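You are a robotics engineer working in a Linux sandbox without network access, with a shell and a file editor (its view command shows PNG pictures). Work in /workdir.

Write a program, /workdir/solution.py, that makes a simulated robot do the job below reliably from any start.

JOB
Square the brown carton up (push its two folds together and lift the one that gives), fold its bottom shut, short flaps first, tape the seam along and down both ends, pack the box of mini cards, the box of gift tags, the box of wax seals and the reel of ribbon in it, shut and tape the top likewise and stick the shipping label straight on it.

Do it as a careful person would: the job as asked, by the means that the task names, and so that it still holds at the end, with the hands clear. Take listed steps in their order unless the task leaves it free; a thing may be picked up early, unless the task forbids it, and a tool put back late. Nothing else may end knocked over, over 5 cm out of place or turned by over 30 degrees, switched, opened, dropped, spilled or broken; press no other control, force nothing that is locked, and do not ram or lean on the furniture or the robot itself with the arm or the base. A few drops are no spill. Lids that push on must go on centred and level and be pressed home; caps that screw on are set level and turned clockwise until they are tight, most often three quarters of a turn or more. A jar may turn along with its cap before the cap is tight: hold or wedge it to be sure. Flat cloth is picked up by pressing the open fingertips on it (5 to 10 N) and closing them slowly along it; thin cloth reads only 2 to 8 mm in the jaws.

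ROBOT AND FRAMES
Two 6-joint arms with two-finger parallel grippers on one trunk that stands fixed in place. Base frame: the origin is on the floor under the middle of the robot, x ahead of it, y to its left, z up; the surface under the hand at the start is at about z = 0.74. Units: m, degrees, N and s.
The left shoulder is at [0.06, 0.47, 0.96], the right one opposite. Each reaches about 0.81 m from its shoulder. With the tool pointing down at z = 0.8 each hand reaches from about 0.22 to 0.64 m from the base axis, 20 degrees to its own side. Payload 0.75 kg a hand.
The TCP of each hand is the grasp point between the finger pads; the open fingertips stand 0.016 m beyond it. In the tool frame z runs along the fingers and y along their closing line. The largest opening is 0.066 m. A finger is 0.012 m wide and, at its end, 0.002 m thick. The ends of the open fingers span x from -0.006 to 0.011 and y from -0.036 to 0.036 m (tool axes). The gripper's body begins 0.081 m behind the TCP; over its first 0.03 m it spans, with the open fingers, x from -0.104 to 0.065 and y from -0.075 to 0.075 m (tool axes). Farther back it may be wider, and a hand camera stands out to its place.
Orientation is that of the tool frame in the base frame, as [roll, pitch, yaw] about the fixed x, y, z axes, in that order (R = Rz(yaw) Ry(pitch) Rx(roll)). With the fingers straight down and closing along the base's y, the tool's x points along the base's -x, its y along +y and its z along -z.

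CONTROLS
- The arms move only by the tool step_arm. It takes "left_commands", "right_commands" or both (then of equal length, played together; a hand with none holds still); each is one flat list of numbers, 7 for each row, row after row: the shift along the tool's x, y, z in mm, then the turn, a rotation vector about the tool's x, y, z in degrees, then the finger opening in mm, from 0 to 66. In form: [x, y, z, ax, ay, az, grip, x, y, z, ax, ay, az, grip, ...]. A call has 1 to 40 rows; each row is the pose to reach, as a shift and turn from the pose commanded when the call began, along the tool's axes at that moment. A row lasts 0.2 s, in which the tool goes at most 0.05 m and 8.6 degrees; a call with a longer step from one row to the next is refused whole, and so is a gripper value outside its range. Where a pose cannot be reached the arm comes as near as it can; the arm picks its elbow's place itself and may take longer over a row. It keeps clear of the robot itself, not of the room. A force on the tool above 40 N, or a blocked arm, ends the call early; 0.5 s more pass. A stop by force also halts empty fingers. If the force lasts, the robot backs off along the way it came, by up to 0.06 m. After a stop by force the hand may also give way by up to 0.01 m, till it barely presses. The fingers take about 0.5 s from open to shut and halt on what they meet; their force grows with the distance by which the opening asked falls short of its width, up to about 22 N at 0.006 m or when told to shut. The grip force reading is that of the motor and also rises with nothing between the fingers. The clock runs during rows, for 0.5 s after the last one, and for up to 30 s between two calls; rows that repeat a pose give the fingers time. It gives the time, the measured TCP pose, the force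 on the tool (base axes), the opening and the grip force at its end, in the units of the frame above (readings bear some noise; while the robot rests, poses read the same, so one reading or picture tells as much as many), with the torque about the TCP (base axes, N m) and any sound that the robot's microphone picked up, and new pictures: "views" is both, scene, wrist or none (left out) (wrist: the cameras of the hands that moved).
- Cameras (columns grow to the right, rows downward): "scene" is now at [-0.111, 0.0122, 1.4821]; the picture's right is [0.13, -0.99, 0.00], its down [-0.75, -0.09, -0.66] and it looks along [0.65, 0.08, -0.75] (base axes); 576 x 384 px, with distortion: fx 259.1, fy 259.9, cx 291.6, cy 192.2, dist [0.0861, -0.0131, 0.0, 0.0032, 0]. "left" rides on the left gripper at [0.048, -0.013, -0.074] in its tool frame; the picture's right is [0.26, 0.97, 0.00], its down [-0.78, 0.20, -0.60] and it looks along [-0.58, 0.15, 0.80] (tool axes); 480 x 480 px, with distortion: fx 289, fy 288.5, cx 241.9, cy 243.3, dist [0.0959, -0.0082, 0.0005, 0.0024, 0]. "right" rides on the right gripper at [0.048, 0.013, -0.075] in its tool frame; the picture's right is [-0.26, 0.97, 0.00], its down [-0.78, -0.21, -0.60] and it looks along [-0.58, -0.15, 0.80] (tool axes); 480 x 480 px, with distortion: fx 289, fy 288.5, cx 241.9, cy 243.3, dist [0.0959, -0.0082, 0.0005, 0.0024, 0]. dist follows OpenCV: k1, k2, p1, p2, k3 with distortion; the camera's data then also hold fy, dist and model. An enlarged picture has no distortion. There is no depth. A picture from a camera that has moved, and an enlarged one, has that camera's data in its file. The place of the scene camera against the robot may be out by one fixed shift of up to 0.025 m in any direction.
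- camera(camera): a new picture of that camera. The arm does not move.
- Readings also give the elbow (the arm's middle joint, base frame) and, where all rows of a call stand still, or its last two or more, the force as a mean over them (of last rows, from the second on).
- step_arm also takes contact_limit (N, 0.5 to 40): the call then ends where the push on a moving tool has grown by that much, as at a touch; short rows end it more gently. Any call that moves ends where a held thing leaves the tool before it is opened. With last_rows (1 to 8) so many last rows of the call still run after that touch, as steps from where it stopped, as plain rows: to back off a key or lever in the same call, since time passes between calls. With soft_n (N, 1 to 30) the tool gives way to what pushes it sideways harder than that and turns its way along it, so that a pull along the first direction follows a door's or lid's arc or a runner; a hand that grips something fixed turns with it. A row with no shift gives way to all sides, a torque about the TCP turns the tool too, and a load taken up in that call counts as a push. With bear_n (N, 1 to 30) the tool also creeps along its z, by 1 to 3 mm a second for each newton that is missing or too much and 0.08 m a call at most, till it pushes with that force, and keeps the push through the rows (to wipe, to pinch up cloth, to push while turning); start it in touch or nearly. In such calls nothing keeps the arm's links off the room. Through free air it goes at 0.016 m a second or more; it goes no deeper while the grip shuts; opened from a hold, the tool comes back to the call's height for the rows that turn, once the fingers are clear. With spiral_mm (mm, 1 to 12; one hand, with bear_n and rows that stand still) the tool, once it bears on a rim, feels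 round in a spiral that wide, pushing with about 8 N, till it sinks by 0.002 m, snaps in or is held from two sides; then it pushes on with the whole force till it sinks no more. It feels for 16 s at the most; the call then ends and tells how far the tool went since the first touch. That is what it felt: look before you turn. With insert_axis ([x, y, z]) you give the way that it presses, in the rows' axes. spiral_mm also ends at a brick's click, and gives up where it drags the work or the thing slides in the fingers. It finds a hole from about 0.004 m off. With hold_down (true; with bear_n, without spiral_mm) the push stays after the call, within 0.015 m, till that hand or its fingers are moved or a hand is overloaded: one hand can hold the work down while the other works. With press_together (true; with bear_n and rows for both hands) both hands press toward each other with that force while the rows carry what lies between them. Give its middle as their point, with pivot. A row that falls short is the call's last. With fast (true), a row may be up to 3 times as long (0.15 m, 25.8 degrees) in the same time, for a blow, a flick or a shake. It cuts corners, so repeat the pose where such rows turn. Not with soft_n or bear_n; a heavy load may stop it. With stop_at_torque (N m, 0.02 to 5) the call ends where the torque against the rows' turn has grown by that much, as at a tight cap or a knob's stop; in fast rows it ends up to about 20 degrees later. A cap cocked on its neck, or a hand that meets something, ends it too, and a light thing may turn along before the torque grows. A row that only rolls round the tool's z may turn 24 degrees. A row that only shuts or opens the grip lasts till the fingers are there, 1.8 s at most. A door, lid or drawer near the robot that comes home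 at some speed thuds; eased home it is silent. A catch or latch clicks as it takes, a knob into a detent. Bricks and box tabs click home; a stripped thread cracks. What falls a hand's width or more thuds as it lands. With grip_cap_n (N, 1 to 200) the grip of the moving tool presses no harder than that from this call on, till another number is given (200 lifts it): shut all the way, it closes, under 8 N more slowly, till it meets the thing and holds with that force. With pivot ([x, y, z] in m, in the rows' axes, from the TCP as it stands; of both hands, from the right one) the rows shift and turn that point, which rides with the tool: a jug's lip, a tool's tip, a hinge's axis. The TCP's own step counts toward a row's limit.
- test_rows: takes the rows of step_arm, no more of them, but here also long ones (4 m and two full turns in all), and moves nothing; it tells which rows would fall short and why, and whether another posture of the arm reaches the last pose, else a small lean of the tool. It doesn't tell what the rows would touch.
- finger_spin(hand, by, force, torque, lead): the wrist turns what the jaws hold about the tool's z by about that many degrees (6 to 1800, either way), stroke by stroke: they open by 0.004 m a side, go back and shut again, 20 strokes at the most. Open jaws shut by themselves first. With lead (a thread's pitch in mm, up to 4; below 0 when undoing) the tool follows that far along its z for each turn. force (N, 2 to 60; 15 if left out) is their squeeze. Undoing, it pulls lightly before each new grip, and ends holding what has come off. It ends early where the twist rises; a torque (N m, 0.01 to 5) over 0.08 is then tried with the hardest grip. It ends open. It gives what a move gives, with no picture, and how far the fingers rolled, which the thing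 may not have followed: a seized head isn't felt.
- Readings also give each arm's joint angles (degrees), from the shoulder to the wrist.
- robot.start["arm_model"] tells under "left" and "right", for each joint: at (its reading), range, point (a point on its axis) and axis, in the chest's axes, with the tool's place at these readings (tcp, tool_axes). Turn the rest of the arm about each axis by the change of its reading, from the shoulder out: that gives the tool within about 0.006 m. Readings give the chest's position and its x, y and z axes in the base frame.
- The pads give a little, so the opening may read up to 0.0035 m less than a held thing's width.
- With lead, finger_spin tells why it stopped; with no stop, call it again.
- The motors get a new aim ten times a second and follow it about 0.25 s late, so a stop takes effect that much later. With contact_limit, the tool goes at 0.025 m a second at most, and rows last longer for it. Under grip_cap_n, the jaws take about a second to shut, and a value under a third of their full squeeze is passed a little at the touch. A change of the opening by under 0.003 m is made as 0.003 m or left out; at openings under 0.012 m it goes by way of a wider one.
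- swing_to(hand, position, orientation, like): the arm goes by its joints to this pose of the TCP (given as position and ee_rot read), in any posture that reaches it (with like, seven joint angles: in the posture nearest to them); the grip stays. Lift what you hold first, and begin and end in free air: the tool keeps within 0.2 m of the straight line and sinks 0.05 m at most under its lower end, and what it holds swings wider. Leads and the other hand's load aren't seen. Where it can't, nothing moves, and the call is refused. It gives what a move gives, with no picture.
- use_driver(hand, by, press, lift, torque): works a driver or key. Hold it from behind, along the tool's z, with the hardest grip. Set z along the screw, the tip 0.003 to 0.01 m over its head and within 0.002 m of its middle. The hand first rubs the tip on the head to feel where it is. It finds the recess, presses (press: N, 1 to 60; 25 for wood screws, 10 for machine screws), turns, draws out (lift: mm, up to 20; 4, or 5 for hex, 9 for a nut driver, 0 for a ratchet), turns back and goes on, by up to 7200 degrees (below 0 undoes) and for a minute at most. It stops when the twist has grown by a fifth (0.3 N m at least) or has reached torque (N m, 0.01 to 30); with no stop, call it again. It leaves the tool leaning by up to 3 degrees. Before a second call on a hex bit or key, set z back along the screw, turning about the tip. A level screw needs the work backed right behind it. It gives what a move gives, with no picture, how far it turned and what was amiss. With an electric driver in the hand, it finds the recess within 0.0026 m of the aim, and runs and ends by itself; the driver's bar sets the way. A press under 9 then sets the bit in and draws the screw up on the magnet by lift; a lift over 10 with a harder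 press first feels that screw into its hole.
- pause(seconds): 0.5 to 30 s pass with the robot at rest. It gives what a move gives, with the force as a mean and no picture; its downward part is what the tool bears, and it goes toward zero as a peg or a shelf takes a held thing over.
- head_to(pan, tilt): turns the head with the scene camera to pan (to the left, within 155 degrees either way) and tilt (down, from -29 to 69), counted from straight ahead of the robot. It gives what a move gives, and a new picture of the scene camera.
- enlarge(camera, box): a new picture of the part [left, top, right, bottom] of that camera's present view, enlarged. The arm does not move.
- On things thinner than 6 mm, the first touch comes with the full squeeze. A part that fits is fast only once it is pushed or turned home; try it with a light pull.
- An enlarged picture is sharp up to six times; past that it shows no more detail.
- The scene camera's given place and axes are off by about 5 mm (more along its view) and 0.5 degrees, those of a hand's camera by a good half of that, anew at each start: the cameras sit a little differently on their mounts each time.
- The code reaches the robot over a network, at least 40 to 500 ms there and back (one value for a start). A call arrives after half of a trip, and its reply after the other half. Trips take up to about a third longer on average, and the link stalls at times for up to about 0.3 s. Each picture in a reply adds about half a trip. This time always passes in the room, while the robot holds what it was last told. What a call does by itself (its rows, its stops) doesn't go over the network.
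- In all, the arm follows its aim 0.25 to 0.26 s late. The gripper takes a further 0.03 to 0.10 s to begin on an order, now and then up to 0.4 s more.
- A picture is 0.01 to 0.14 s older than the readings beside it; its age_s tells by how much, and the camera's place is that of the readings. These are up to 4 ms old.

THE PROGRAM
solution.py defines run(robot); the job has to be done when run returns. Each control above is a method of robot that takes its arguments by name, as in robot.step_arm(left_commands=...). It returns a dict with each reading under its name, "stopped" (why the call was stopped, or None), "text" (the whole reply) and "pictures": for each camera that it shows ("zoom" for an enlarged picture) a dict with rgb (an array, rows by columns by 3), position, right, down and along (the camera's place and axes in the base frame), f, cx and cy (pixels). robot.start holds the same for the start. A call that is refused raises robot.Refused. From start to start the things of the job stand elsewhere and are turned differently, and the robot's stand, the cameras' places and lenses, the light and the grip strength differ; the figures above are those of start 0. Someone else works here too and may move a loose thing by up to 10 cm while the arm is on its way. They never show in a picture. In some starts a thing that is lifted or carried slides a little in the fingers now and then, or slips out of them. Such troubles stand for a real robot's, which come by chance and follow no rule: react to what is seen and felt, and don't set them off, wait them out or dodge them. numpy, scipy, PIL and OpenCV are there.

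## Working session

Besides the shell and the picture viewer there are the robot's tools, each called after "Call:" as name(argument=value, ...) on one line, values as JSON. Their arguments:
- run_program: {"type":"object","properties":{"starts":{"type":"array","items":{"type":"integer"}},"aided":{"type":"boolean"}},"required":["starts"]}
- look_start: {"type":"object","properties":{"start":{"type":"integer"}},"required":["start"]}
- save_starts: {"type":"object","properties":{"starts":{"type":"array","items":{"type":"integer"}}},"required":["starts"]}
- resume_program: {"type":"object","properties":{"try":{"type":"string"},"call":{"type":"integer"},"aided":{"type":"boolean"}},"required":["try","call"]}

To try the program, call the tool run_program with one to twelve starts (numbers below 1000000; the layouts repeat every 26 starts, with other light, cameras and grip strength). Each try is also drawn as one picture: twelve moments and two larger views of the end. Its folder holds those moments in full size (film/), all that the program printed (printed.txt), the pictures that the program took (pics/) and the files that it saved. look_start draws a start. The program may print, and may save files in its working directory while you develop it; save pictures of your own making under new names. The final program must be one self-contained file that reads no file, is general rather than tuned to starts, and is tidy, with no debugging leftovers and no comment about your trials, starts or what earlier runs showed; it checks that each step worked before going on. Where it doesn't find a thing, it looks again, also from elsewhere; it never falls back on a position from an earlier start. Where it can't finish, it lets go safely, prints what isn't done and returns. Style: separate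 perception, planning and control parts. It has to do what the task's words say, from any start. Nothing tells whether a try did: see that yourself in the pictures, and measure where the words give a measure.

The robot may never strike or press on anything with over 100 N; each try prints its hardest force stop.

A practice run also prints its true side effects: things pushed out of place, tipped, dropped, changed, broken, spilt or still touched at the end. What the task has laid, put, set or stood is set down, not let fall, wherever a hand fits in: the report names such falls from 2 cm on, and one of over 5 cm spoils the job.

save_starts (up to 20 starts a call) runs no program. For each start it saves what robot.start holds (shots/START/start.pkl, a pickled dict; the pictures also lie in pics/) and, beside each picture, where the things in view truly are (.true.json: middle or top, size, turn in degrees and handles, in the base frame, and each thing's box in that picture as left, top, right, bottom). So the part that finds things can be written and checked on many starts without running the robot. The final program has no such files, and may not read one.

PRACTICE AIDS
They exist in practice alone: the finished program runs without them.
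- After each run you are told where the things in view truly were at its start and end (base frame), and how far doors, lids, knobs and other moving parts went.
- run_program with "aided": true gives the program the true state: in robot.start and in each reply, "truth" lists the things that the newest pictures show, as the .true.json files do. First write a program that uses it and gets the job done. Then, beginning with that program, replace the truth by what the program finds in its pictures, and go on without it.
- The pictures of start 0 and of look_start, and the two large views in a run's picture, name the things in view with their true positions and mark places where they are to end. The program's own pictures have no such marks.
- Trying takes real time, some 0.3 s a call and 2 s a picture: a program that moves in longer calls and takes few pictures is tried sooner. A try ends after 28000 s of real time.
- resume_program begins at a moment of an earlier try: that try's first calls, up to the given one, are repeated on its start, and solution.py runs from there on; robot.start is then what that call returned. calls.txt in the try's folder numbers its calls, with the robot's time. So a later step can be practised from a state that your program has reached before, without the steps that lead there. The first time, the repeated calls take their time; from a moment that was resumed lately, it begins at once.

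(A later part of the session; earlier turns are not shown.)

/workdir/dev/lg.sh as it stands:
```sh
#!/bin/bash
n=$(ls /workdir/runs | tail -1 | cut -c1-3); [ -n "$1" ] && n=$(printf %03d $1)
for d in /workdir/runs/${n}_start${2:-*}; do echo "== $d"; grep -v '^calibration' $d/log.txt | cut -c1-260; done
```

```bash
cd /workdir && cat dev/base.py dev/motion.py dev/eyes.py
```

```text
import contextlib
import itertools

import numpy as np
import cv2
from scipy.ndimage import map_coordinates
from scipy.optimize import least_squares, minimize
from scipy.spatial.transform import Rotation

X, Y, Z = np.eye(3)
TABLE = 0.74


class Trouble(Exception):
    """A step has not worked."""


class Refusal(Trouble):
    """The robot has turned a call down."""


class Stopped(Trouble):
    """An arm has not got to the end of its move."""


class Slipped(Stopped):
    """What a hand held has left it."""


def vec(*a):
    return np.array(a, float)


def unit(v):
    v = np.asarray(v, float)
    return v / np.linalg.norm(v)


def rot(axis, degrees):
    return from_rotvec(unit(axis) * degrees)


def rotvec(R):
    return np.degrees(Rotation.from_matrix(R).as_rotvec())


def from_rotvec(v):
    return cv2.Rodrigues(np.radians(np.asarray(v, float)))[0]


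def cos(degrees):
    return np.cos(np.radians(degrees))


def sin(degrees):
    return np.sin(np.radians(degrees))


def norm(v):
    return np.linalg.norm(v, axis=-1)


def ramp(x, low, high):
    return np.clip((x - low) / (high - low), 0, 1)


def wrap(a, period=360.0):
    return (a + period / 2) % period - period / 2


def heading(degrees):
    return vec(cos(degrees), sin(degrees), 0)


def bearing(v):
    return np.degrees(np.arctan2(v[1], v[0]))


def tool_axes(z, x=None, y=None):
    """Tool orientation with the fingers along z and x (or y) as near as can be to the given way."""
    z = unit(z)
    if x is not None:
        y = unit(np.cross(z, x))
    else:
        y = unit(y - z * (np.asarray(y) @ z))
    return np.column_stack([np.cross(y, z), y, z])


class Pose:
    def __init__(self, p, R=None):
        self.p = np.array(p, float)
        self.R = np.eye(3) if R is None else np.array(R, float)

    def __matmul__(self, other):
        if isinstance(other, Pose):
            return Pose(self.p + self.R @ other.p, self.R @ other.R)
        return self.p + np.asarray(other, float) @ self.R.T

    def inv(self):
        return Pose(-self.R.T @ self.p, self.R.T)

    def shifted(self, d):
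        return Pose(self.p + d, self.R)

    def turned(self, axis, degrees, about=None):
        R = rot(axis, degrees)
        about = self.p if about is None else about
        return Pose(about + R @ (self.p - about), R @ self.R)

    def toward(self, other, s):
        return Pose(self.p + s * (other.p - self.p), self.R @ from_rotvec(s * rotvec(self.R.T @ other.R)))

    def __repr__(self):
        return 'P(%s z%s x%s)' % (np.round(self.p, 4), np.round(self.R[:, 2], 3), np.round(self.R[:, 0], 3))


def nudge(x):
    """The pose of a small shift (m) and turn (degrees), given as six numbers."""
    return Pose(x[:3], from_rotvec(x[3:]))


def level(x, y, z, yaw):
    return Pose(vec(x, y, z), rot(Z, yaw))


def yaw_of(pose):
    return bearing(pose.R[:, 0])


SIDES = ('left', 'right')
SHOULDER = {'left': vec(0.06, 0.47, 0.9601), 'right': vec(0.06, -0.47, 0.9601)}
SIGN = {'left': -1.0, 'right': 1.0}
UPPER, UPPER_BEND, FORE, HAND, STRETCH = 0.3059, 11.3, 0.30, 0.1997, 0.598
LIMITS = np.array([[-175, 175], [-104, 70], [2, 178], [-175, 175], [-105, 126], [-175, 175]], float)
TIP, TIP_HALF = vec(0.0025, 0, 0.016), 0.0065


def chain(side, q):
    """The elbow, the wrist and the tool's pose for joint angles q (the six that move)."""
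    s = SIGN[side]
    R1 = rot(Z, s * q[0])
    elbow = SHOULDER[side] + R1 @ rot(Y, q[1] + UPPER_BEND) @ (UPPER * Z)
    R3 = R1 @ rot(Y, q[1] + q[2])
    wrist = elbow + R3 @ (FORE * Z)
    R6 = R3 @ rot(Z, s * q[3]) @ rot(Y, q[4]) @ rot(Z, s * q[5])
    return elbow, wrist, Pose(wrist + HAND * R6[:, 2], R6)


def reach_of(side, pose):
    """From the shoulder to the wrist."""
    return pose.p - HAND * pose.R[:, 2] - SHOULDER[side]


def solve(side, pose, like=None):
    """Joint angles for a tool pose, with the wrist bent the way that is nearest to like."""
    s, w = SIGN[side], reach_of(side, pose)
    d = np.clip(norm(w), 0.05, STRETCH)
    lean = np.degrees(np.arctan2(np.hypot(w[0], w[1]), w[2]) - np.arccos((UPPER ** 2 + d * d - FORE ** 2) / (2 * UPPER * d)))
    bend = 180 - np.degrees(np.arccos((UPPER ** 2 + FORE ** 2 - d * d) / (2 * UPPER * FORE)))
    q0, q1, q2 = s * bearing(w), lean - UPPER_BEND, bend + UPPER_BEND
    M = (rot(Z, s * q0) @ rot(Y, q1 + q2)).T @ pose.R
    q3, q5 = s * bearing(M[:2, 2]), s * bearing(vec(-M[2, 0], M[2, 1]))
    q4 = np.degrees(np.arccos(np.clip(M[2, 2], -1, 1)))
    if like is not None and abs(wrap(q3 - like[3])) > 90:
        q3, q4, q5 = wrap(q3 + 180), -q4, wrap(q5 + 180)
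    return vec(q0, q1, q2, q3, q4, q5)


def posture(side, poses):
    """The better of the wrist's two ways through these poses: its slack and the first joint angles.

    Slack is degrees to the nearest joint limit, or as many half millimetres to full stretch."""
    ways = []
    for q in (np.zeros(6), vec(0, 0, 0, 180, 0, 0)):
        path = []
        for pose in poses:
            q = solve(side, pose, q)
            path.append(path[-1] + wrap(q - path[-1]) if path else q)
        ways.append((np.minimum(path - LIMITS[:, 0], LIMITS[:, 1] - path).min(0), path[0]))
    margins, q = max(ways, key=lambda way: min(way[0][3:].min(), 40) - 0.01 * abs(way[1][3]))
    return min(margins.min(), min(2000 * (STRETCH - norm(reach_of(side, pose))) for pose in poses)), q


def slack(side, *poses):
    return posture(side, poses)[0]


def pointing(pitch, azimuth, roll=0.0):
    """Tool orientation with the fingers dipped by pitch toward azimuth; at no roll the hand's camera is underneath."""
    return rot(Z, azimuth) @ rot(Y, 90 + pitch) @ rot(Z, roll)


def tip_at(point, R):
    return Pose(point - R @ TIP, R)


class Arm:
    """Turns the pose that is wanted of one arm into the pose to command, allowing for its sag and friction."""

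    def __init__(self, side, pose, sent, joints):
        self.side, self.goal, self.sent, self.joints = side, pose, sent, joints
        self.trim, self.drag = Pose(np.zeros(3)), np.zeros(2)

    def aim(self, goal, zero):
        q = solve(self.side, Pose(goal.p + self.trim.p, self.trim.R @ goal.R), self.joints)
        self.drag = np.clip(self.drag + (q - self.joints)[1:3] / 0.2, -1, 1)
        self.joints = q
        elbow, wrist, tool = chain(self.side, q)
        moment = 8.1 * elbow + 11.9 * wrist + 0.81 * tool.R[:, 2] - 20 * SHOULDER[self.side]
        load = moment @ heading(SIGN[self.side] * q[0])
        lead = vec(0.55 + 0.07 * abs(load), 0.45) * self.drag - vec(0.085 * load, 0.05)
        return chain(self.side, q - zero + vec(0, *lead, 0, 0, 0))[2]


class Rig:
    """The robot, commanded and read in true poses of the base frame."""

    def __init__(self, robot):
        self.robot, self.last, self.calibration = robot, robot.start, Calibration()
        self.arm, self.heard = {}, ''
        self.grip = {s: 1000 * self.width(s) for s in SIDES}
        for s in SIDES:
            self.restart(s)

    def restart(self, side):
        self.arm[side] = Arm(side, self.pose(side), self.reading(side), self.joints(side) + self.calibration.zero[side])

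    def reading(self, side):
        return Pose(self.last[side + '_position'], Rotation.from_euler('xyz', self.last[side + '_ee_rot'], degrees=True).as_matrix())

    def pose(self, side):
        return self.calibration.correction(side, self.joints(side)) @ self.reading(side)

    def tip(self, side):
        return self.pose(side) @ TIP

    def goal(self, side):
        return self.arm[side].goal

    def joints(self, side):
        return np.delete(np.array(self.last[side + '_joint angles'], float), 2)

    def force(self, side):
        return np.array(self.last[side + '_force'], float)

    def width(self, side):
        return self.last[side + '_grip_width']

    def call(self, name, **args):
        try:
            reply = getattr(self.robot, name)(**args)
        except self.robot.Refused as refusal:
            raise Refusal('the robot refused a move (%s)' % refusal)
        if 'left_position' in reply:
            self.last = reply
        self.heard += ' '.join(line for line in reply['text'].split('\n') if 'heard' in line)
        return reply

    def swing(self, side, pose, *then):
        """A move by the joints, through free air, into a posture that also suits the poses to follow."""
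        arm = Arm(side, pose, None, posture(side, (pose,) + then)[1])
        arm.drag = np.sign(arm.joints - self.arm[side].joints)[1:3]
        arm.sent = arm.aim(pose, self.calibration.zero[side])
        reply = self.call('swing_to', hand=side, position=arm.sent.p.tolist(), like=np.insert(arm.joints, 2, 0.0).tolist(),
                          orientation=Rotation.from_matrix(arm.sent.R).as_euler('xyz', degrees=True).tolist())
        self.arm[side] = arm
        self.check(reply, [side])

    def check(self, reply, sides):
        if reply['stopped'] or 'out of reach' in reply['text']:
            for s in sides:
                trim = self.arm[s].trim
                self.restart(s)
                self.arm[s].trim = trim
            why = reply['stopped'] or 'out of reach'
            raise (Slipped if 'left the tool' in why else Stopped)('an arm was stopped: ' + why.split(';')[0])

    def play(self, tracks, **options):
        """Sends rows: tracks maps a side to a list of (pose, opening), one for each row."""
        rows, sent = [], {s: self.arm[s].sent for s in tracks}
        for s in tracks:
            self.arm[s].joints[3] = self.joints(s)[3]
        for step in zip(*tracks.values()):
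            aims = {s: self.arm[s].aim(pose, self.calibration.zero[s]) for s, (pose, _) in zip(tracks, step)}
            parts = 1 + int(max(max(norm(aims[s].p - sent[s].p) / 0.047, norm(rotvec(aims[s].R @ sent[s].R.T)) / 8.2) for s in aims))
            rows += [{s: (sent[s].toward(aims[s], k / parts), *row) for s, row in zip(tracks, step)} for k in range(1, parts + 1)]
            sent = aims
        for i in range(0, len(rows), 40):
            args = {}
            for s in tracks:
                back, numbers = self.arm[s].sent.inv(), []
                for pose, _, grip in (row[s] for row in rows[i:i + 40]):
                    numbers += [*(1000 * (back @ pose).p), *rotvec((back @ pose).R), np.clip(grip, 0, 66)]
                args[s + '_commands'] = [round(float(v), 3) for v in numbers]
            reply = self.call('step_arm', **args, **options)
            for s, row in rows[i:i + 40][-1].items():
                self.arm[s].sent, self.arm[s].goal, self.grip[s] = row
            self.check(reply, tracks)

    def go(self, ways, speed=0.18, spin=38.0, grip=None, rest=0, **options):
        """Moves hands through way points, which are reached together: ways maps a side to a pose or a list of poses."""
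        ways = {s: w if isinstance(w, list) else [w] for s, w in ways.items()}
        legs = max(len(w) for w in ways.values())
        ways = {s: [self.goal(s)] + w + [w[-1]] * (legs - len(w)) for s, w in ways.items()}
        stops = []
        for i in range(legs):
            rows = np.ceil(max(max(norm(w[i + 1].p - w[i].p) / speed, norm(rotvec(w[i].R.T @ w[i + 1].R)) / spin, 1e-3) / 0.2
                               for w in ways.values()))
            stops += [(i, k / rows) for k in np.arange(1, rows + 1)]
        stops += stops[-1:] * rest
        self.play({s: [(w[i].toward(w[i + 1], t), self.grip[s] if grip is None else grip) for i, t in stops]
                   for s, w in ways.items()}, **options)

    def settle(self, *sides, within=0.002):
        """In free air: takes what the hands still lack of their goals into the trim, and makes it up."""
        for _ in range(3):
            off = [s for s in sides if norm(self.tip(s) - self.goal(s) @ TIP) > within]
            for s in off:
                arm, now = self.arm[s], self.pose(s)
                arm.trim = Pose(arm.trim.p + 0.85 * (arm.goal.p - now.p), arm.goal.R @ now.R.T @ arm.trim.R)
            if off:
                self.go({s: self.goal(s) for s in off})

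    def jaws(self, side, opening, **options):
        goal = self.goal(side)
        for _ in range(3):
            with contextlib.suppress(Slipped):
                return self.go({side: goal}, grip=opening, rest=1, **options)


class Eyes:
    """Takes pictures and puts the calibration on them."""

    def __init__(self, rig):
        self.rig, self.white, self.frame = rig, None, None

    def placed(self, name, view):
        view.pose = self.rig.calibration.camera(name, view.pose, self.rig.joints(name) if name in SIDES else None)
        return view

    def scene(self):
        view = View(self.rig.call('head_to', pan=0, tilt=48)['pictures']['scene'])
        self.white, self.frame = view.white, view
        return self.placed('scene', view)

    def close_up(self, point, radius):
        """An enlarged view from the scene camera of what lies within radius of a point."""
        (u, v), half = self.frame.project(point), max(radius * self.frame.scale(point), 32)
        height, width = self.frame.light.shape
        box = [int(max(u - 1.5 * half, 0)), int(max(v - half, 0)), int(min(u + 1.5 * half, width)), int(min(v + half, height))]
        return self.placed('scene', View(self.rig.call('enlarge', camera='scene', box=box)['pictures']['zoom'], self.white))

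    def hand(self, side):
        return self.placed(side, View(self.rig.call('camera', camera=side)['pictures'][side]))
```

```bash
cd /workdir && dev/lg.sh 87 0 | cut -c1-220 | tail -70; dev/lg.sh 87 2 | cut -c1-220 | tail -42 | head -28; dev/lg.sh 87 9 | cut -c1-220| head -40
```

```text
== /workdir/runs/087_start0
=== calibrate from call 0 t=0.0
=== square from call 58 t=108.5
gun 0.94 [0.4689, -0.4715] 11.5
label 0.74 [0.6344, -0.2982] 8.0
#66 goods [(0.91, [0.4173, 0.1586], -87), (0.91, [0.3173, 0.2526], 62), (0.82, [0.5772, 0.1572], -81), (0.86, [0.5306, -0.0314], 0)]
#66 flat [0.3517, -0.0988, -62.4945] -> [0.415, -0.0867, -88.0] ['box of mini cards', 'reel of ribbon']
#66 carry box of mini cards left [0.28, 0.4177, 0.7721]
#71 hand box of mini cards left (0, 2, 0) 0.95 [1.3, -2.1, 0.0] 0.0
   width 0.0545
#87 goods [(0.87, [0.2779, 0.4219], -90), (0.91, [0.3173, 0.2526], 62), (0.82, [0.5772, 0.1572], -81), (0.86, [0.5306, -0.0314], 0)]
#87 flat [0.3516, -0.0987, -62.4746] -> [0.415, -0.0867, -88.0] ['reel of ribbon']
#87 carry reel of ribbon right [0.4891, -0.2995, 0.7649]
#92 hand reel of ribbon right (60, 32, 0) 0.88 [-2.8, -2.8, 0.0] 0.0
   width 0.0527
#110 goods [(0.87, [0.2779, 0.4219], -90), (0.91, [0.3173, 0.2526], 62), (0.82, [0.5772, 0.1572], -81), (0.87, [0.4939, -0.3028], 0)]
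#110 flat [0.3516, -0.0988, -62.4874] -> [0.415, -0.0867, -88.0] []
#117 dragged l tip=[0.4446, 0.0051, 0.7518] err=[4.4, -0.2, 7.8] rerr=[-0.8, -0.2, 0.0] w=0.0 gf=17.2 q=[49, 55, 59, 5, 54, -12]
#117 dragged r tip=[0.4006, -0.1746, 0.7522] err=[2.9, 5.5, 8.2] rerr=[1.1, -0.8, 0.3] w=0.0 gf=15.9 q=[39, 30, 109, 5, 27, -6]
#125 goods [(0.87, [0.2779, 0.4219], -90), (0.9, [0.3173, 0.2526], 62), (0.82, [0.5772, 0.1572], -81), (0.87, [0.4939, -0.3028], 0)]
#125 flat [0.4199, -0.0834, -88.4073] -> [0.4199, -0.0834, -88.4073] []
#131 near r tip=[0.4284, -0.2647, 0.7465] err=[3.5, -0.4, 1.1] rerr=[0.0, -0.9, -0.2] w=0.0497 gf=0.0 q=[16, 31, 112, 46, 36, -112]
#133 near r tip=[0.4254, -0.2635, 0.7455] err=[0.5, 0.8, 0.1] rerr=[0.1, 0.1, -0.1] w=0.0497 gf=0.0 q=[17, 31, 112, 45, 37, -112]
#134 pushed r tip=[0.4264, -0.2539, 0.7476] err=[2.0, -8.6, -1.7] rerr=[-0.5, 0.2, -0.3] w=0.0497 gf=0.1 q=[18, 32, 111, 44, 37, -108]
    0.022 -5.0 [-14.4  -5.    2.4]
    -25.4 [-3.1 -2.8 -9.1]
#138 lying [0.4188, -0.0092] [-88.7, 2.4] 0.79 TRUE 0.417 -0.008 -88.3 2.0
#139 62 r tip=[0.4244, -0.1745, 0.8502] err=[1.8, -0.3, -1.4] rerr=[-0.3, 0.0, -0.1] w=0.0497 gf=0.0 q=[28, 23, 100, 33, 49, -84]
[-5.9 -4.  -6.3]
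#140 62 carton [0.417, -0.009, 0.742] -89.0 0 bw=178.0
#142 120 r tip=[0.4218, -0.0532, 0.8463] err=[2.0, -1.1, -3.2] rerr=[-0.3, 0.4, -0.2] w=0.0497 gf=0.1 q=[41, 35, 80, 27, 52, -66]
[-15.  -13.   -0.3]
#144 lying [0.4197, -0.0121] [-89.0, 123.1] 0.19 TRUE 0.418 -0.01 -88.9 2.0
 1719, in run
    try: fn(g,g.job)
         ~~^^^^^^^^^
  File "solution.py", line 1785, in whole
    print(f'=== {name} from call {g.n} t={g.last["t"]}'); step(); g.dump(False)
                                                          ~~~~^^
  File "solution.py", line 1640, in <lambda>
    ('square', lambda: self.stand_up(*self.square(self.make_room()))),
                                      ~~~~~~~~~~~^^^^^^^^^^^^^^^^^^
  File "solution.py", line 1248, in square
    return self.bend_creases(self.see_lying(front, 36)[0])
           ~~~~~~~~~~~~~~~~~^^^^^^^^^^^^^^^^^^^^^^^^^^^^^^
  File "solution.py", line 1230, in bend_creases
    front, angle = self.see_lying(front, 122)[0], 136.0
                   ~~~~~~~~~~~~~~^^^^^^^^^^^^
  File "solution.py", line 1190, in see_lying
    raise Trouble('the carton does not lie as it should')
<run_path>.Trouble: the carton does not lie as it should

wall 625 s, sim 309.6 calls 144
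gun 0.93 [0.4628, -0.3226] 14.7
label 0.71 [0.7279, -0.2782] 26.0
#66 goods [(0.91, [0.4999, 0.1906], 76), (0.88, [0.6246, 0.0826], 83), (0.84, [0.3246, 0.3399], -26), (0.85, [0.5572, 0.3239], 0)]
#66 flat [0.4399, -0.0741, -76.9817] -> [0.415, -0.0067, -98.0] ['box of mini cards']
#66 carry box of mini cards left [0.2973, 0.45, 0.7721]
#72 hand box of mini cards left (180, 2, 0) 0.95 [-2.1, -2.1, 0.0] 0.0
   width 0.054
#88 goods [(0.91, [0.2952, 0.4539], 0), (0.88, [0.6246, 0.0826], 83), (0.84, [0.3246, 0.3399], -26), (0.85, [0.5572, 0.3239], 0)]
#88 flat [0.4399, -0.0742, -76.9976] -> [0.415, -0.0067, -98.0] []
#88 drag box of gift tags left [0.5734, 0.17, 0.7863]
#94 dragged l tip=[0.5779, 0.1615, 0.772] err=[-1.1, -4.7, 9.4] rerr=[-0.6, -0.2, -0.4] w=0.0 gf=25.3 q=[29, 43, 85, 14, 15, -17]
#100 goods [(0.9, [0.2952, 0.4539], 0), (0.87, [0.5746, 0.1639], 83), (0.84, [0.3246, 0.3399], -26), (0.85, [0.5572, 0.3239], 0)]
#100 flat [0.4399, -0.0742, -76.9878] -> [0.375, -0.0067, -98.0] []
#107 dragged l tip=[0.3986, 0.0841, 0.7538] err=[1.4, -2.6, 9.8] rerr=[-0.4, -0.3, -0.3] w=0.0 gf=26.0 q=[48, 39, 91, 4, 34, -6]
#107 dragged r tip=[0.3721, -0.103, 0.7528] err=[10.3, -1.8, 8.9] rerr=[0.5, -1.4, -0.4] w=0.0 gf=25.5 q=[51, 35, 99, -9, 33, 21]
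#114 goods [(0.9, [0.2952, 0.4539], 0), (0.87, [0.5746, 0.1639], 83), (0.85, [0.3239, 0.3399], -26), (0.85, [0.5572, 0.3239], 0)]
#114 flat [0.3792, -0.0086, -97.6847] -> [0.3792, -0.0086, -97.6847] []
#121 near r tip=[0.3549, -0.1876, 0.747] err=[-0.1, 0.4, 1.7] rerr=[0.4, 0.2, -0.2] w=0.0503 gf=0.0 q=[34, 28, 121, 51, 24, -94]
#122 near r tip=[0.3549, -0.1878, 0.746] err=[-0.1, 0.1, 0.7] rerr=[0.0, -0.1, 0.3] w=0.0503 gf=0.0 q=[35, 28, 121, 50, 24, -94]
#123 pushed r tip=[0.3598, -0.1786, 0.7454] err=[2.2, -9.5, -4.0] rerr=[-0.8, -0.1, -0.1] w=0.0503 gf=0.1 q=[36, 29, 118, 46, 24, -88]
    0.022 -0.2 [-12.8 -25.7   8.1]
    0.027 -0.3 [-14.9 -31.4   7.3]
    -12.1 [-1.7 -8.  -6.2]
#128 lying [0.3926, 0.0666] [-97.3, 35.0] 0.91 TRUE 0.399 0.061 -98.0 36.6
  #129 step_arm stopped=stopped in row 4 (right hand): the force on the tool passed its limit at 40 N (the reading []
^^^^^^^^^^^^^^^^^^^^^^^^^^^^
  File "solution.py", line 1095, in go
    self.play({s: [(w[i].toward(w[i + 1], t), self.grip[s] if grip is None else grip) for i, t in stops]
== /workdir/runs/087_start9
=== calibrate from call 0 t=0.0
=== square from call 58 t=96.4
gun 0.93 [0.486, -0.3594] 6.3
label 0.83 [0.6852, -0.2075] 7.0
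#66 goods [(0.93, [0.3719, 0.2332], -88), (0.91, [0.4639, 0.3466], 52), (0.82, [0.3632, 0.4212], 39), (0.81, [0.6592, 0.2026], 0)]
#66 flat [0.4783, -0.0633, -79.6896] -> [0.375, -0.0867, -108.0] []
#73 dragged l tip=[0.4095, 0.0045, 0.7511] err=[5.8, -1.1, 7.2] rerr=[-0.3, -0.6, -0.0] w=0.0 gf=16.9 q=[54, 51, 68, -4, 47, 6]
#73 dragged r tip=[0.3615, -0.18, 0.7529] err=[5.8, 0.0, 8.9] rerr=[0.8, -1.2, -0.0] w=0.0 gf=15.0 q=[44, 26, 116, -2, 22, 17]
#80 goods [(0.93, [0.3719, 0.2332], -88), (0.91, [0.4639, 0.3466], 52), (0.82, [0.3632, 0.4212], 39), (0.81, [0.6592, 0.2026], 0)]
#80 flat [0.4008, -0.0886, -99.4458] -> [0.4008, -0.0886, -99.4458] []
#87 near r tip=[0.3716, -0.267, 0.7461] err=[0.5, 0.1, 0.7] rerr=[-0.1, 0.2, 0.3] w=0.0494 gf=0.0 q=[20, 24, 127, 58, 24, -106]
#87 near r tip=[0.3716, -0.267, 0.7461] err=[0.5, 0.1, 0.7] rerr=[-0.1, 0.2, 0.3] w=0.0494 gf=0.0 q=[20, 24, 127, 58, 24, -106]
#88 pushed r tip=[0.3755, -0.255, 0.7471] err=[1.2, -6.6, -2.3] rerr=[-1.1, 0.2, -0.2] w=0.0494 gf=0.2 q=[23, 25, 125, 54, 24, -100]
    0.022 -3.5 [-10.7 -12.7   5.9]
    -17.3 [ -5.9 -18.9   2.5]
#92 lying [0.4194, -0.0105] [-99.6, 36.1] 0.9 TRUE 0.424 -0.008 -99.7 37.9
#93 62 r tip=[0.4052, -0.1796, 0.8648] err=[13.4, -6.3, 13.1] rerr=[0.5, -2.1, -0.4] w=0.0494 gf=0.2 q=[31, 15, 110, 31, 38, -65]
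[-10.6 -18.1  19.1]
#94 62 carton [0.425, -0.007, 0.742] -100.0 0 bw=116.9 lw=63.2 rw=63.1
#96 120 r tip=[0.4156, -0.0557, 0.847] err=[3.3, -2.8, -2.4] rerr=[-0.6, -0.4, 0.1] w=0.0496 gf=0.4 q=[43, 32, 85, 23, 44, -46]
[-10.9 -13.6   2.7]
#98 lying [0.4122, -0.0163] [-99.6, 124.4] 0.9 TRUE 0.417 -0.013 -99.8 124.1
#99 135 r tip=[0.4134, -0.0346, 0.8274] err=[3.8, -3.2, -0.5] rerr=[-0.5, -0.3, 0.1] w=0.0494 gf=0.1 q=[45, 36, 82, 23, 42, -45]
[ -9.1 -12.6   6.8]
#100 lying [0.4119, -0.0119] [-99.9, 135.2] 0.89 TRUE 0.417 -0.009 -100.4 135.0
#103 lying [0.4127, -0.0027] [-99.6, 90.3] 0.86 TRUE 0.417 -0.001 -100.4 90.8
#111 pinch l tip=[0.3231, 0.0181, 0.896] err=[-1.6, -3.6, 1.3] rerr=[-0.3, -0.6, -0.3] w=0.0025 gf=21.1 q=[72, 27, 125, -147, 54, 80]
#120 standing [0.3635, -0.0369] [-49.7, 90.5, -0.0, -0.2, -0.9, 1.3] 0.77 TRUE 0.3672 -0.0336 -49.5 88.9
=== short from call 120 t=215.7
#126 short l tip=[0.3327, -0.0014, 0.9126] err=[0.4, -1.1, 5.3] rerr=[-0.9, -0.5, 0.1] w=0.0 gf=16.4 q=[66, 17, 115, 50, -18, -43]
#126 short r tip=[0.3939, -0.0741, 0.9112] err=[-0.8, -0.5, 3.9] rerr=[0.3, -0.3, -0.1] w=0.0 gf=15.7 q=[28, 41, 72, 61, 85, -114]
#130 standing [0.3647, -0.0403] [-49.3, 91.8, -0.3, 44.8, -1.6, 46.0] 0.8 TRUE 0.3687 -0.0372 -49.5 88.2 lb=45.6 rb=46.0
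#135 pliers l tip=[0.2949, 0.021, 0.8762] err=[-0.7, -0.7, 4.7] rerr=[-0.9, -0.4, 0.0] w=0.0456 gf=0.1 q=[62, 34, 73, 1, 70, -80]
#142 standing [0.3559, -0.0359] [-46.7, 93.2, -1.0, 44.2, -1.3, 100.9] 0.73 TRUE 0.3616 -0.0318 -47.0 87.2 rb=45.7
#146 pliers r tip=[0.4265, -0.0938, 0.8745] err=[-1.3, 0.8, 3.0] rerr=[0.9, -0.4, -0.0] w=0.0467 gf=0.1 q=[44, 36, 69, 5, 70, 4]
  #148 step_arm stopped=stopped in row 2 (right hand): the held thing left the tool; the commanded pose is now the []
#154 standing [0.3683, -0.0393] [-43.9, 92.6, 0.2, 90.3, -1.4, 94.2] 0.73 TRUE 0.372 -0.0349 -44.2 87.5 rb=91.7
=== long from call 154 t=270.2
#162 standing [0.3669, -0.0372] [-43.9, 92.9, 87.4, 92.0, 86.0, 92.0] 0.58 TRUE 0.3716 -0.0355 -44.6 87.2 bb=85.8 fb=90.3 ft=3.1 lb=90.1 rb=91.7
```

```bash
cd /workdir && cat dev/shapes.py | head -112; cat dev/mk.sh dev/tools.py; grep -n "#22[0-9]\|^22[0-9]\|^230" runs/087_start9/calls.txt | cut -c1-200 | head; ls runs/087_start9 | head -30
```

```text
LONG, SHORT, DEEP, FLAP, CARD = 0.2, 0.14, 0.1, 0.07, 0.003
WIDEST = 135.0
SHORT_FLAP, LONG_FLAP = {'left': 3, 'right': 1}, {'left': 0, 'right': 2}


class Carton:
    """The carton: x runs along the long walls, y to the front wall, z to the top. Flap angles count inward."""

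    def __init__(self, pose, corner=90.0, bottom=(0, 0, 0, 0), top=(0, 0, 0, 0)):
        self.pose, self.corner, self.bottom, self.top = pose, corner, np.array(bottom, float), np.array(top, float)

    def faces(self):
        """The outer faces of the four walls, bottom flaps and top flaps, each as a corner and two edges."""
        across = heading(-self.corner)
        faces = np.zeros((3, 4, 3, 3))
        walls = ((X, -SHORT / 2 * across, LONG), (across, LONG / 2 * X, SHORT),
                 (-X, SHORT / 2 * across, LONG), (-across, -LONG / 2 * X, SHORT))
        for i, (along, middle, length) in enumerate(walls):
            out = np.cross(Z, along)
            hinge, width, flap = (DEEP / 2, 0.198, 0.0705) if length == LONG else (DEEP / 2 - CARD, 0.134, 0.072)
            faces[0, i] = middle + CARD * out - (length / 2 + 0.002) * along - hinge * Z, (length + 0.004) * along, 2 * hinge * Z
            for k, (end, fold) in enumerate(((-Z, self.bottom[i]), (Z, self.top[i]))):
                c, s = np.cos(np.radians(fold)), np.sin(np.radians(fold))
                root = middle + CARD * (c * out + max(s, 0) * end) + hinge * end
                faces[k + 1, i] = root - width / 2 * along, width * along, flap * (c * end - s * out)
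        faces = faces.reshape(12, 3, 3) @ self.pose.R.T
        faces[:, 0] += self.pose.p
        return faces


def cast(faces, origin, rays):
    """For each ray the nearest face that it meets (-1 for none) and its distance."""
    corner, u, v = faces.transpose(1, 0, 2)
    normal = np.cross(u, v)
    duals = np.linalg.inv(np.stack([u, v, normal], -1))
    far = ((corner - origin) * normal).sum(1) / (rays @ normal.T + 1e-15)
    a, b = (((origin - corner) * d).sum(1) + far * (rays @ d.T) for d in (duals[:, 0], duals[:, 1]))
    far = np.where((far > 0) & (a >= 0) & (a <= 1) & (b >= 0) & (b <= 1), far, 9.0)
    nearest = far.min(1)
    return np.where(nearest < 9, far.argmin(1), -1), nearest


def rim(faces, count=12):
    """Points round the edges of the faces, with the edges' directions and their faces' numbers."""
    t = (np.arange(count) + 0.7) / (count + 0.4)
    a, b = np.concatenate([t, t, 0 * t, 0 * t + 1]), np.concatenate([0 * t, 0 * t + 1, t, t])
    points = faces[:, None, 0] + a[:, None] * faces[:, None, 1] + b[:, None] * faces[:, None, 2]
    return points.reshape(-1, 3), np.repeat(faces[:, 1:], 2 * count, 1).reshape(-1, 3), np.repeat(np.arange(len(faces)), 4 * count)


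def match_edges(view, faces, reach):
    """Looks across each visible edge of the card for the edge in the picture, up to reach (m) away."""
    points, ways, owner = rim(faces)
    px, scale = view.project(points), view.scale(points)
    tangent = view.project(points + 0.01 * ways) - px
    tangent /= np.linalg.norm(tangent, axis=1, keepdims=True) + 1e-9
    normal = tangent[:, ::-1] * [1, -1]
    distance = np.linalg.norm(points - view.pose.p, axis=1)
    sides = [cast(faces, view.pose.p, view.rays(px + s * 0.003 * scale[:, None] * normal)) for s in (-1, 1)]
    (face_a, _), (face_b, _) = sides
    open_view = cast(faces, view.pose.p, (points - view.pose.p) / distance[:, None])[1] > distance - 0.004
    planes = np.cross(faces[:, 1], faces[:, 2])
    planes /= np.linalg.norm(planes, axis=1, keepdims=True)
    outline = (face_a < 0) != (face_b < 0)
    bend = (face_a >= 0) & (face_b >= 0) & ((np.abs((planes[face_a] * planes[face_b]).sum(1)) < 0.85)
                                            | (np.abs(sides[0][1] - sides[1][1]) > 0.03) & (face_a != face_b))
    inside = (px > 3).all(1) & (px < np.array(view.light.shape[::-1]) - 4).all(1)
    use = np.flatnonzero(open_view & inside & (outline | bend) & ((face_a == owner) | (face_b == owner)))
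    normal = np.where((face_a < 0)[:, None], -normal, normal)[use]
    step = np.maximum(0.5, reach * scale[use] / 14)
    offsets = np.arange(-17, 18) * step[:, None]
    grid = px[use, None, None] + offsets[..., None, None] * normal[:, None, None] \
        + np.arange(-2, 3)[:, None] * (0.0012 * scale[use, None] * tangent[use])[:, None, None]
    strip = view.sample(view.colours, grid).mean(2)
    card, light = card_like(strip), np.nan_to_num(strip[..., 0], nan=-3)
    before, after = (lambda a: (a[:, :-6] + a[:, 1:-5] + a[:, 2:-4]) / 3), (lambda a: (a[:, 4:-2] + a[:, 5:-1] + a[:, 6:]) / 3)
    outer = (before(card) - after(card)) * ramp(light[:, 6:], -1.1, -0.8)
    inner = np.tanh(np.abs(before(light) - after(light)) / 0.25) * np.minimum(before(card), after(card))
    score = np.where(outline[use, None], outer, inner) * (1 - 0.3 * np.linspace(-1, 1, 29) ** 2)
    near = np.abs(np.arange(29) - score.argmax(1)[:, None]) <= 3
    peak = near * np.maximum(score - 0.6 * score.max(1, keepdims=True), 0) + 1e-9 * near
    found = (peak * offsets[:, 3:-3]).sum(1) / peak.sum(1)
    weight = ramp(score.max(1), 0.12, 0.5) * np.where(outline[use], 1.0, 0.6)
    return use, normal, px[use] + found[:, None] * normal, weight, scale[use]


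def fit_faces(views, build, start, spread, reaches=(0.02, 0.012, 0.007, 0.004)):
    """Varies the numbers of build until its faces lie on the card's edges. Returns them and the share of edge that fits."""
    start, spread = np.array(start, float), np.array(spread, float)
    x = start.copy()
    for reach in reaches:
        matches = [match_edges(view, build(x), reach) for view in views]

        def misses(x):
            points = rim(build(x))[0]
            return np.concatenate([((view.project(points[use]) - px) * normal).sum(1) / scale
                                   for view, (use, normal, px, _, scale) in zip(views, matches)])

        weight = np.concatenate([m[3] for m in matches])
        slopes = np.column_stack([(misses(x + 0.01 * s) - misses(x - 0.01 * s)) / 0.02 for s in np.diag(spread)])
        miss, move = misses(x), np.zeros(len(x))
        for width in np.geomspace(reach, reach / 5, 6):
            w = weight / (1 + ((miss + slopes @ move) / width) ** 2) ** 2 / 0.004 ** 2
            move = np.linalg.solve(slopes.T @ (w[:, None] * slopes) + np.eye(len(x)), (start - x) / spread - slopes.T @ (w * miss))
        x = x + move * spread
    fits = (weight > 0.2) & (np.abs(misses(x)) < 0.0025)
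    return x, fits.sum() / max(len(fits), 1)


#!/bin/bash
# usage: mk.sh experiment.py
cd /workdir; cat dev/base.py dev/camera.py dev/shapes.py dev/find.py dev/plan.py dev/motion.py dev/eyes.py dev/job.py dev/dbg.py "$@" > solution.py; python3 -m py_compile solution.py; python3 -m pyflakes solution.py 2>/dev/null | grep undefined
exit 0
import sys,json,pickle,glob
exec(''.join(open('/workdir/dev/'+f+'.py').read() for f in ('base','camera','shapes','find','plan','motion','eyes','job','dbg')))
print=builtins.print
def load_png(path):
    d=json.load(open(path[:-4]+'.json')); d['rgb']=cv2.imread(path)[...,::-1]; return View(d)
def rundir(n,s='*'): return sorted(glob.glob(f'/workdir/runs/{n:03d}_start{s}'))[0]
def trace(n,s='*'): return {t['n']:t for t in pickle.load(open(rundir(n,s)+'/trace.pkl','rb'))}
def state(n,call,s='*'): return unpack(pickle.load(open(rundir(n,s)+'/state.pkl','rb'))[call])
def load(n,call,s='*'):
    """calibrated view of that call"""
    t=trace(n,s)[call]; cam=list(t['pics'])[0]; d=dict(t['pics'][cam]); d['rgb']=cv2.imread(f'{rundir(n,s)}/pic/{call:03d}_{cam}.png')[...,::-1]; st=state(n,call,s)
    v=View(d,st['eyes']['white'] if cam=='zoom' else None); name=cam if cam in SIDES else 'scene'
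    v.pose=st['rig']['calibration'].camera(name,v.pose,np.delete(np.array(st['rig']['last'][name+'_joint angles'],float),2) if name in SIDES else None); v.truth=truth_of(t['reply']); return v
def rectify(v,O,ex,ey,xr,yr,res=0.0004,grid=0.01):
    xs=np.arange(xr[0],xr[1],res); ys=np.arange(yr[1],yr[0],-res)
    P=O+xs[None,:,None]*ex+ys[:,None,None]*ey
    uv=v.project(P).astype(np.float32)
    im=cv2.remap(np.ascontiguousarray(v.rgb),uv[...,0],uv[...,1],cv2.INTER_CUBIC)
    if grid:
        for gx in np.arange(np.ceil(xr[0]/grid),xr[1]/grid):
            for gy in np.arange(np.ceil(yr[0]/grid),yr[1]/grid):
                u,w=int(round((gx*grid-xr[0])/res)),int(round((yr[1]-gy*grid)/res))
                big=gx%5==0 and gy%5==0
                cv2.circle(im,(u,w),2 if big else 0,(255,0,0) if big else (0,255,0),-1)
                if big: cv2.putText(im,f'{int(gx)},{int(gy)}',(u+2,w-2),0,0.35,(255,0,0))
    return im
def out(im,name='m'): cv2.imwrite(f'/workdir/out/{name}.png',np.ascontiguousarray(im[...,::-1]))
def draw(v,faces,im=None,col=(0,255,0),reach=0.004,k=1):
    im=np.ascontiguousarray(v.rgb).copy() if im is None else im
    if k!=1 and im.shape==v.rgb.shape: im=cv2.resize(im,None,fx=k,fy=k,interpolation=cv2.INTER_CUBIC)
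    use,n,px,w,sc=match_edges(v,faces,reach); P=v.project(rim(faces)[0][use])
    for a,b,ww in zip(P,px,w):
        cv2.circle(im,tuple(np.round((a+.5)*k*4-2).astype(int)),5,col if ww>0.2 else (255,0,0),-1,cv2.LINE_AA,2)
    return im
def dots(v,pts,im=None,col=(0,255,0)):
    im=np.ascontiguousarray(v.rgb).copy() if im is None else im
    for a in v.project(np.reshape(pts,(-1,3))): cv2.circle(im,tuple(np.round(a*4).clip(-1e5,1e5).astype(int)),5,col,-1,cv2.LINE_AA,2)
    return im
def sheet(ims,cols,name='m',size=None):
    size=size or ims[0].shape[1::-1]; ims=[cv2.resize(i,size,interpolation=cv2.INTER_AREA) for i in ims]; ims+=[0*ims[0]]*(-len(ims)%cols)
    out(np.vstack([np.hstack(ims[i:i+cols]) for i in range(0,len(ims),cols)]),name)
def layout(s):
    T={}
    for f in glob.glob(f'/workdir/shots/{s}/pics/*.true.json'): T.update({x['name']:x for x in json.load(open(f))['things']})
    return T
220:220 397.8 s swing_to
221:221 397.9 s enlarge
222:222 401.8 s swing_to
223:223 403.1 s step_arm
224:224 405.5 s swing_to
225:225 406.8 s step_arm
226:226 407.6 s step_arm
227:227 408.4 s step_arm
228:228 410.1 s step_arm
229:229 419.0 s step_arm
calls.txt
film
film.png
log.txt
pic
pics
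printed.txt
solution.py
state.pkl
trace.pkl
```

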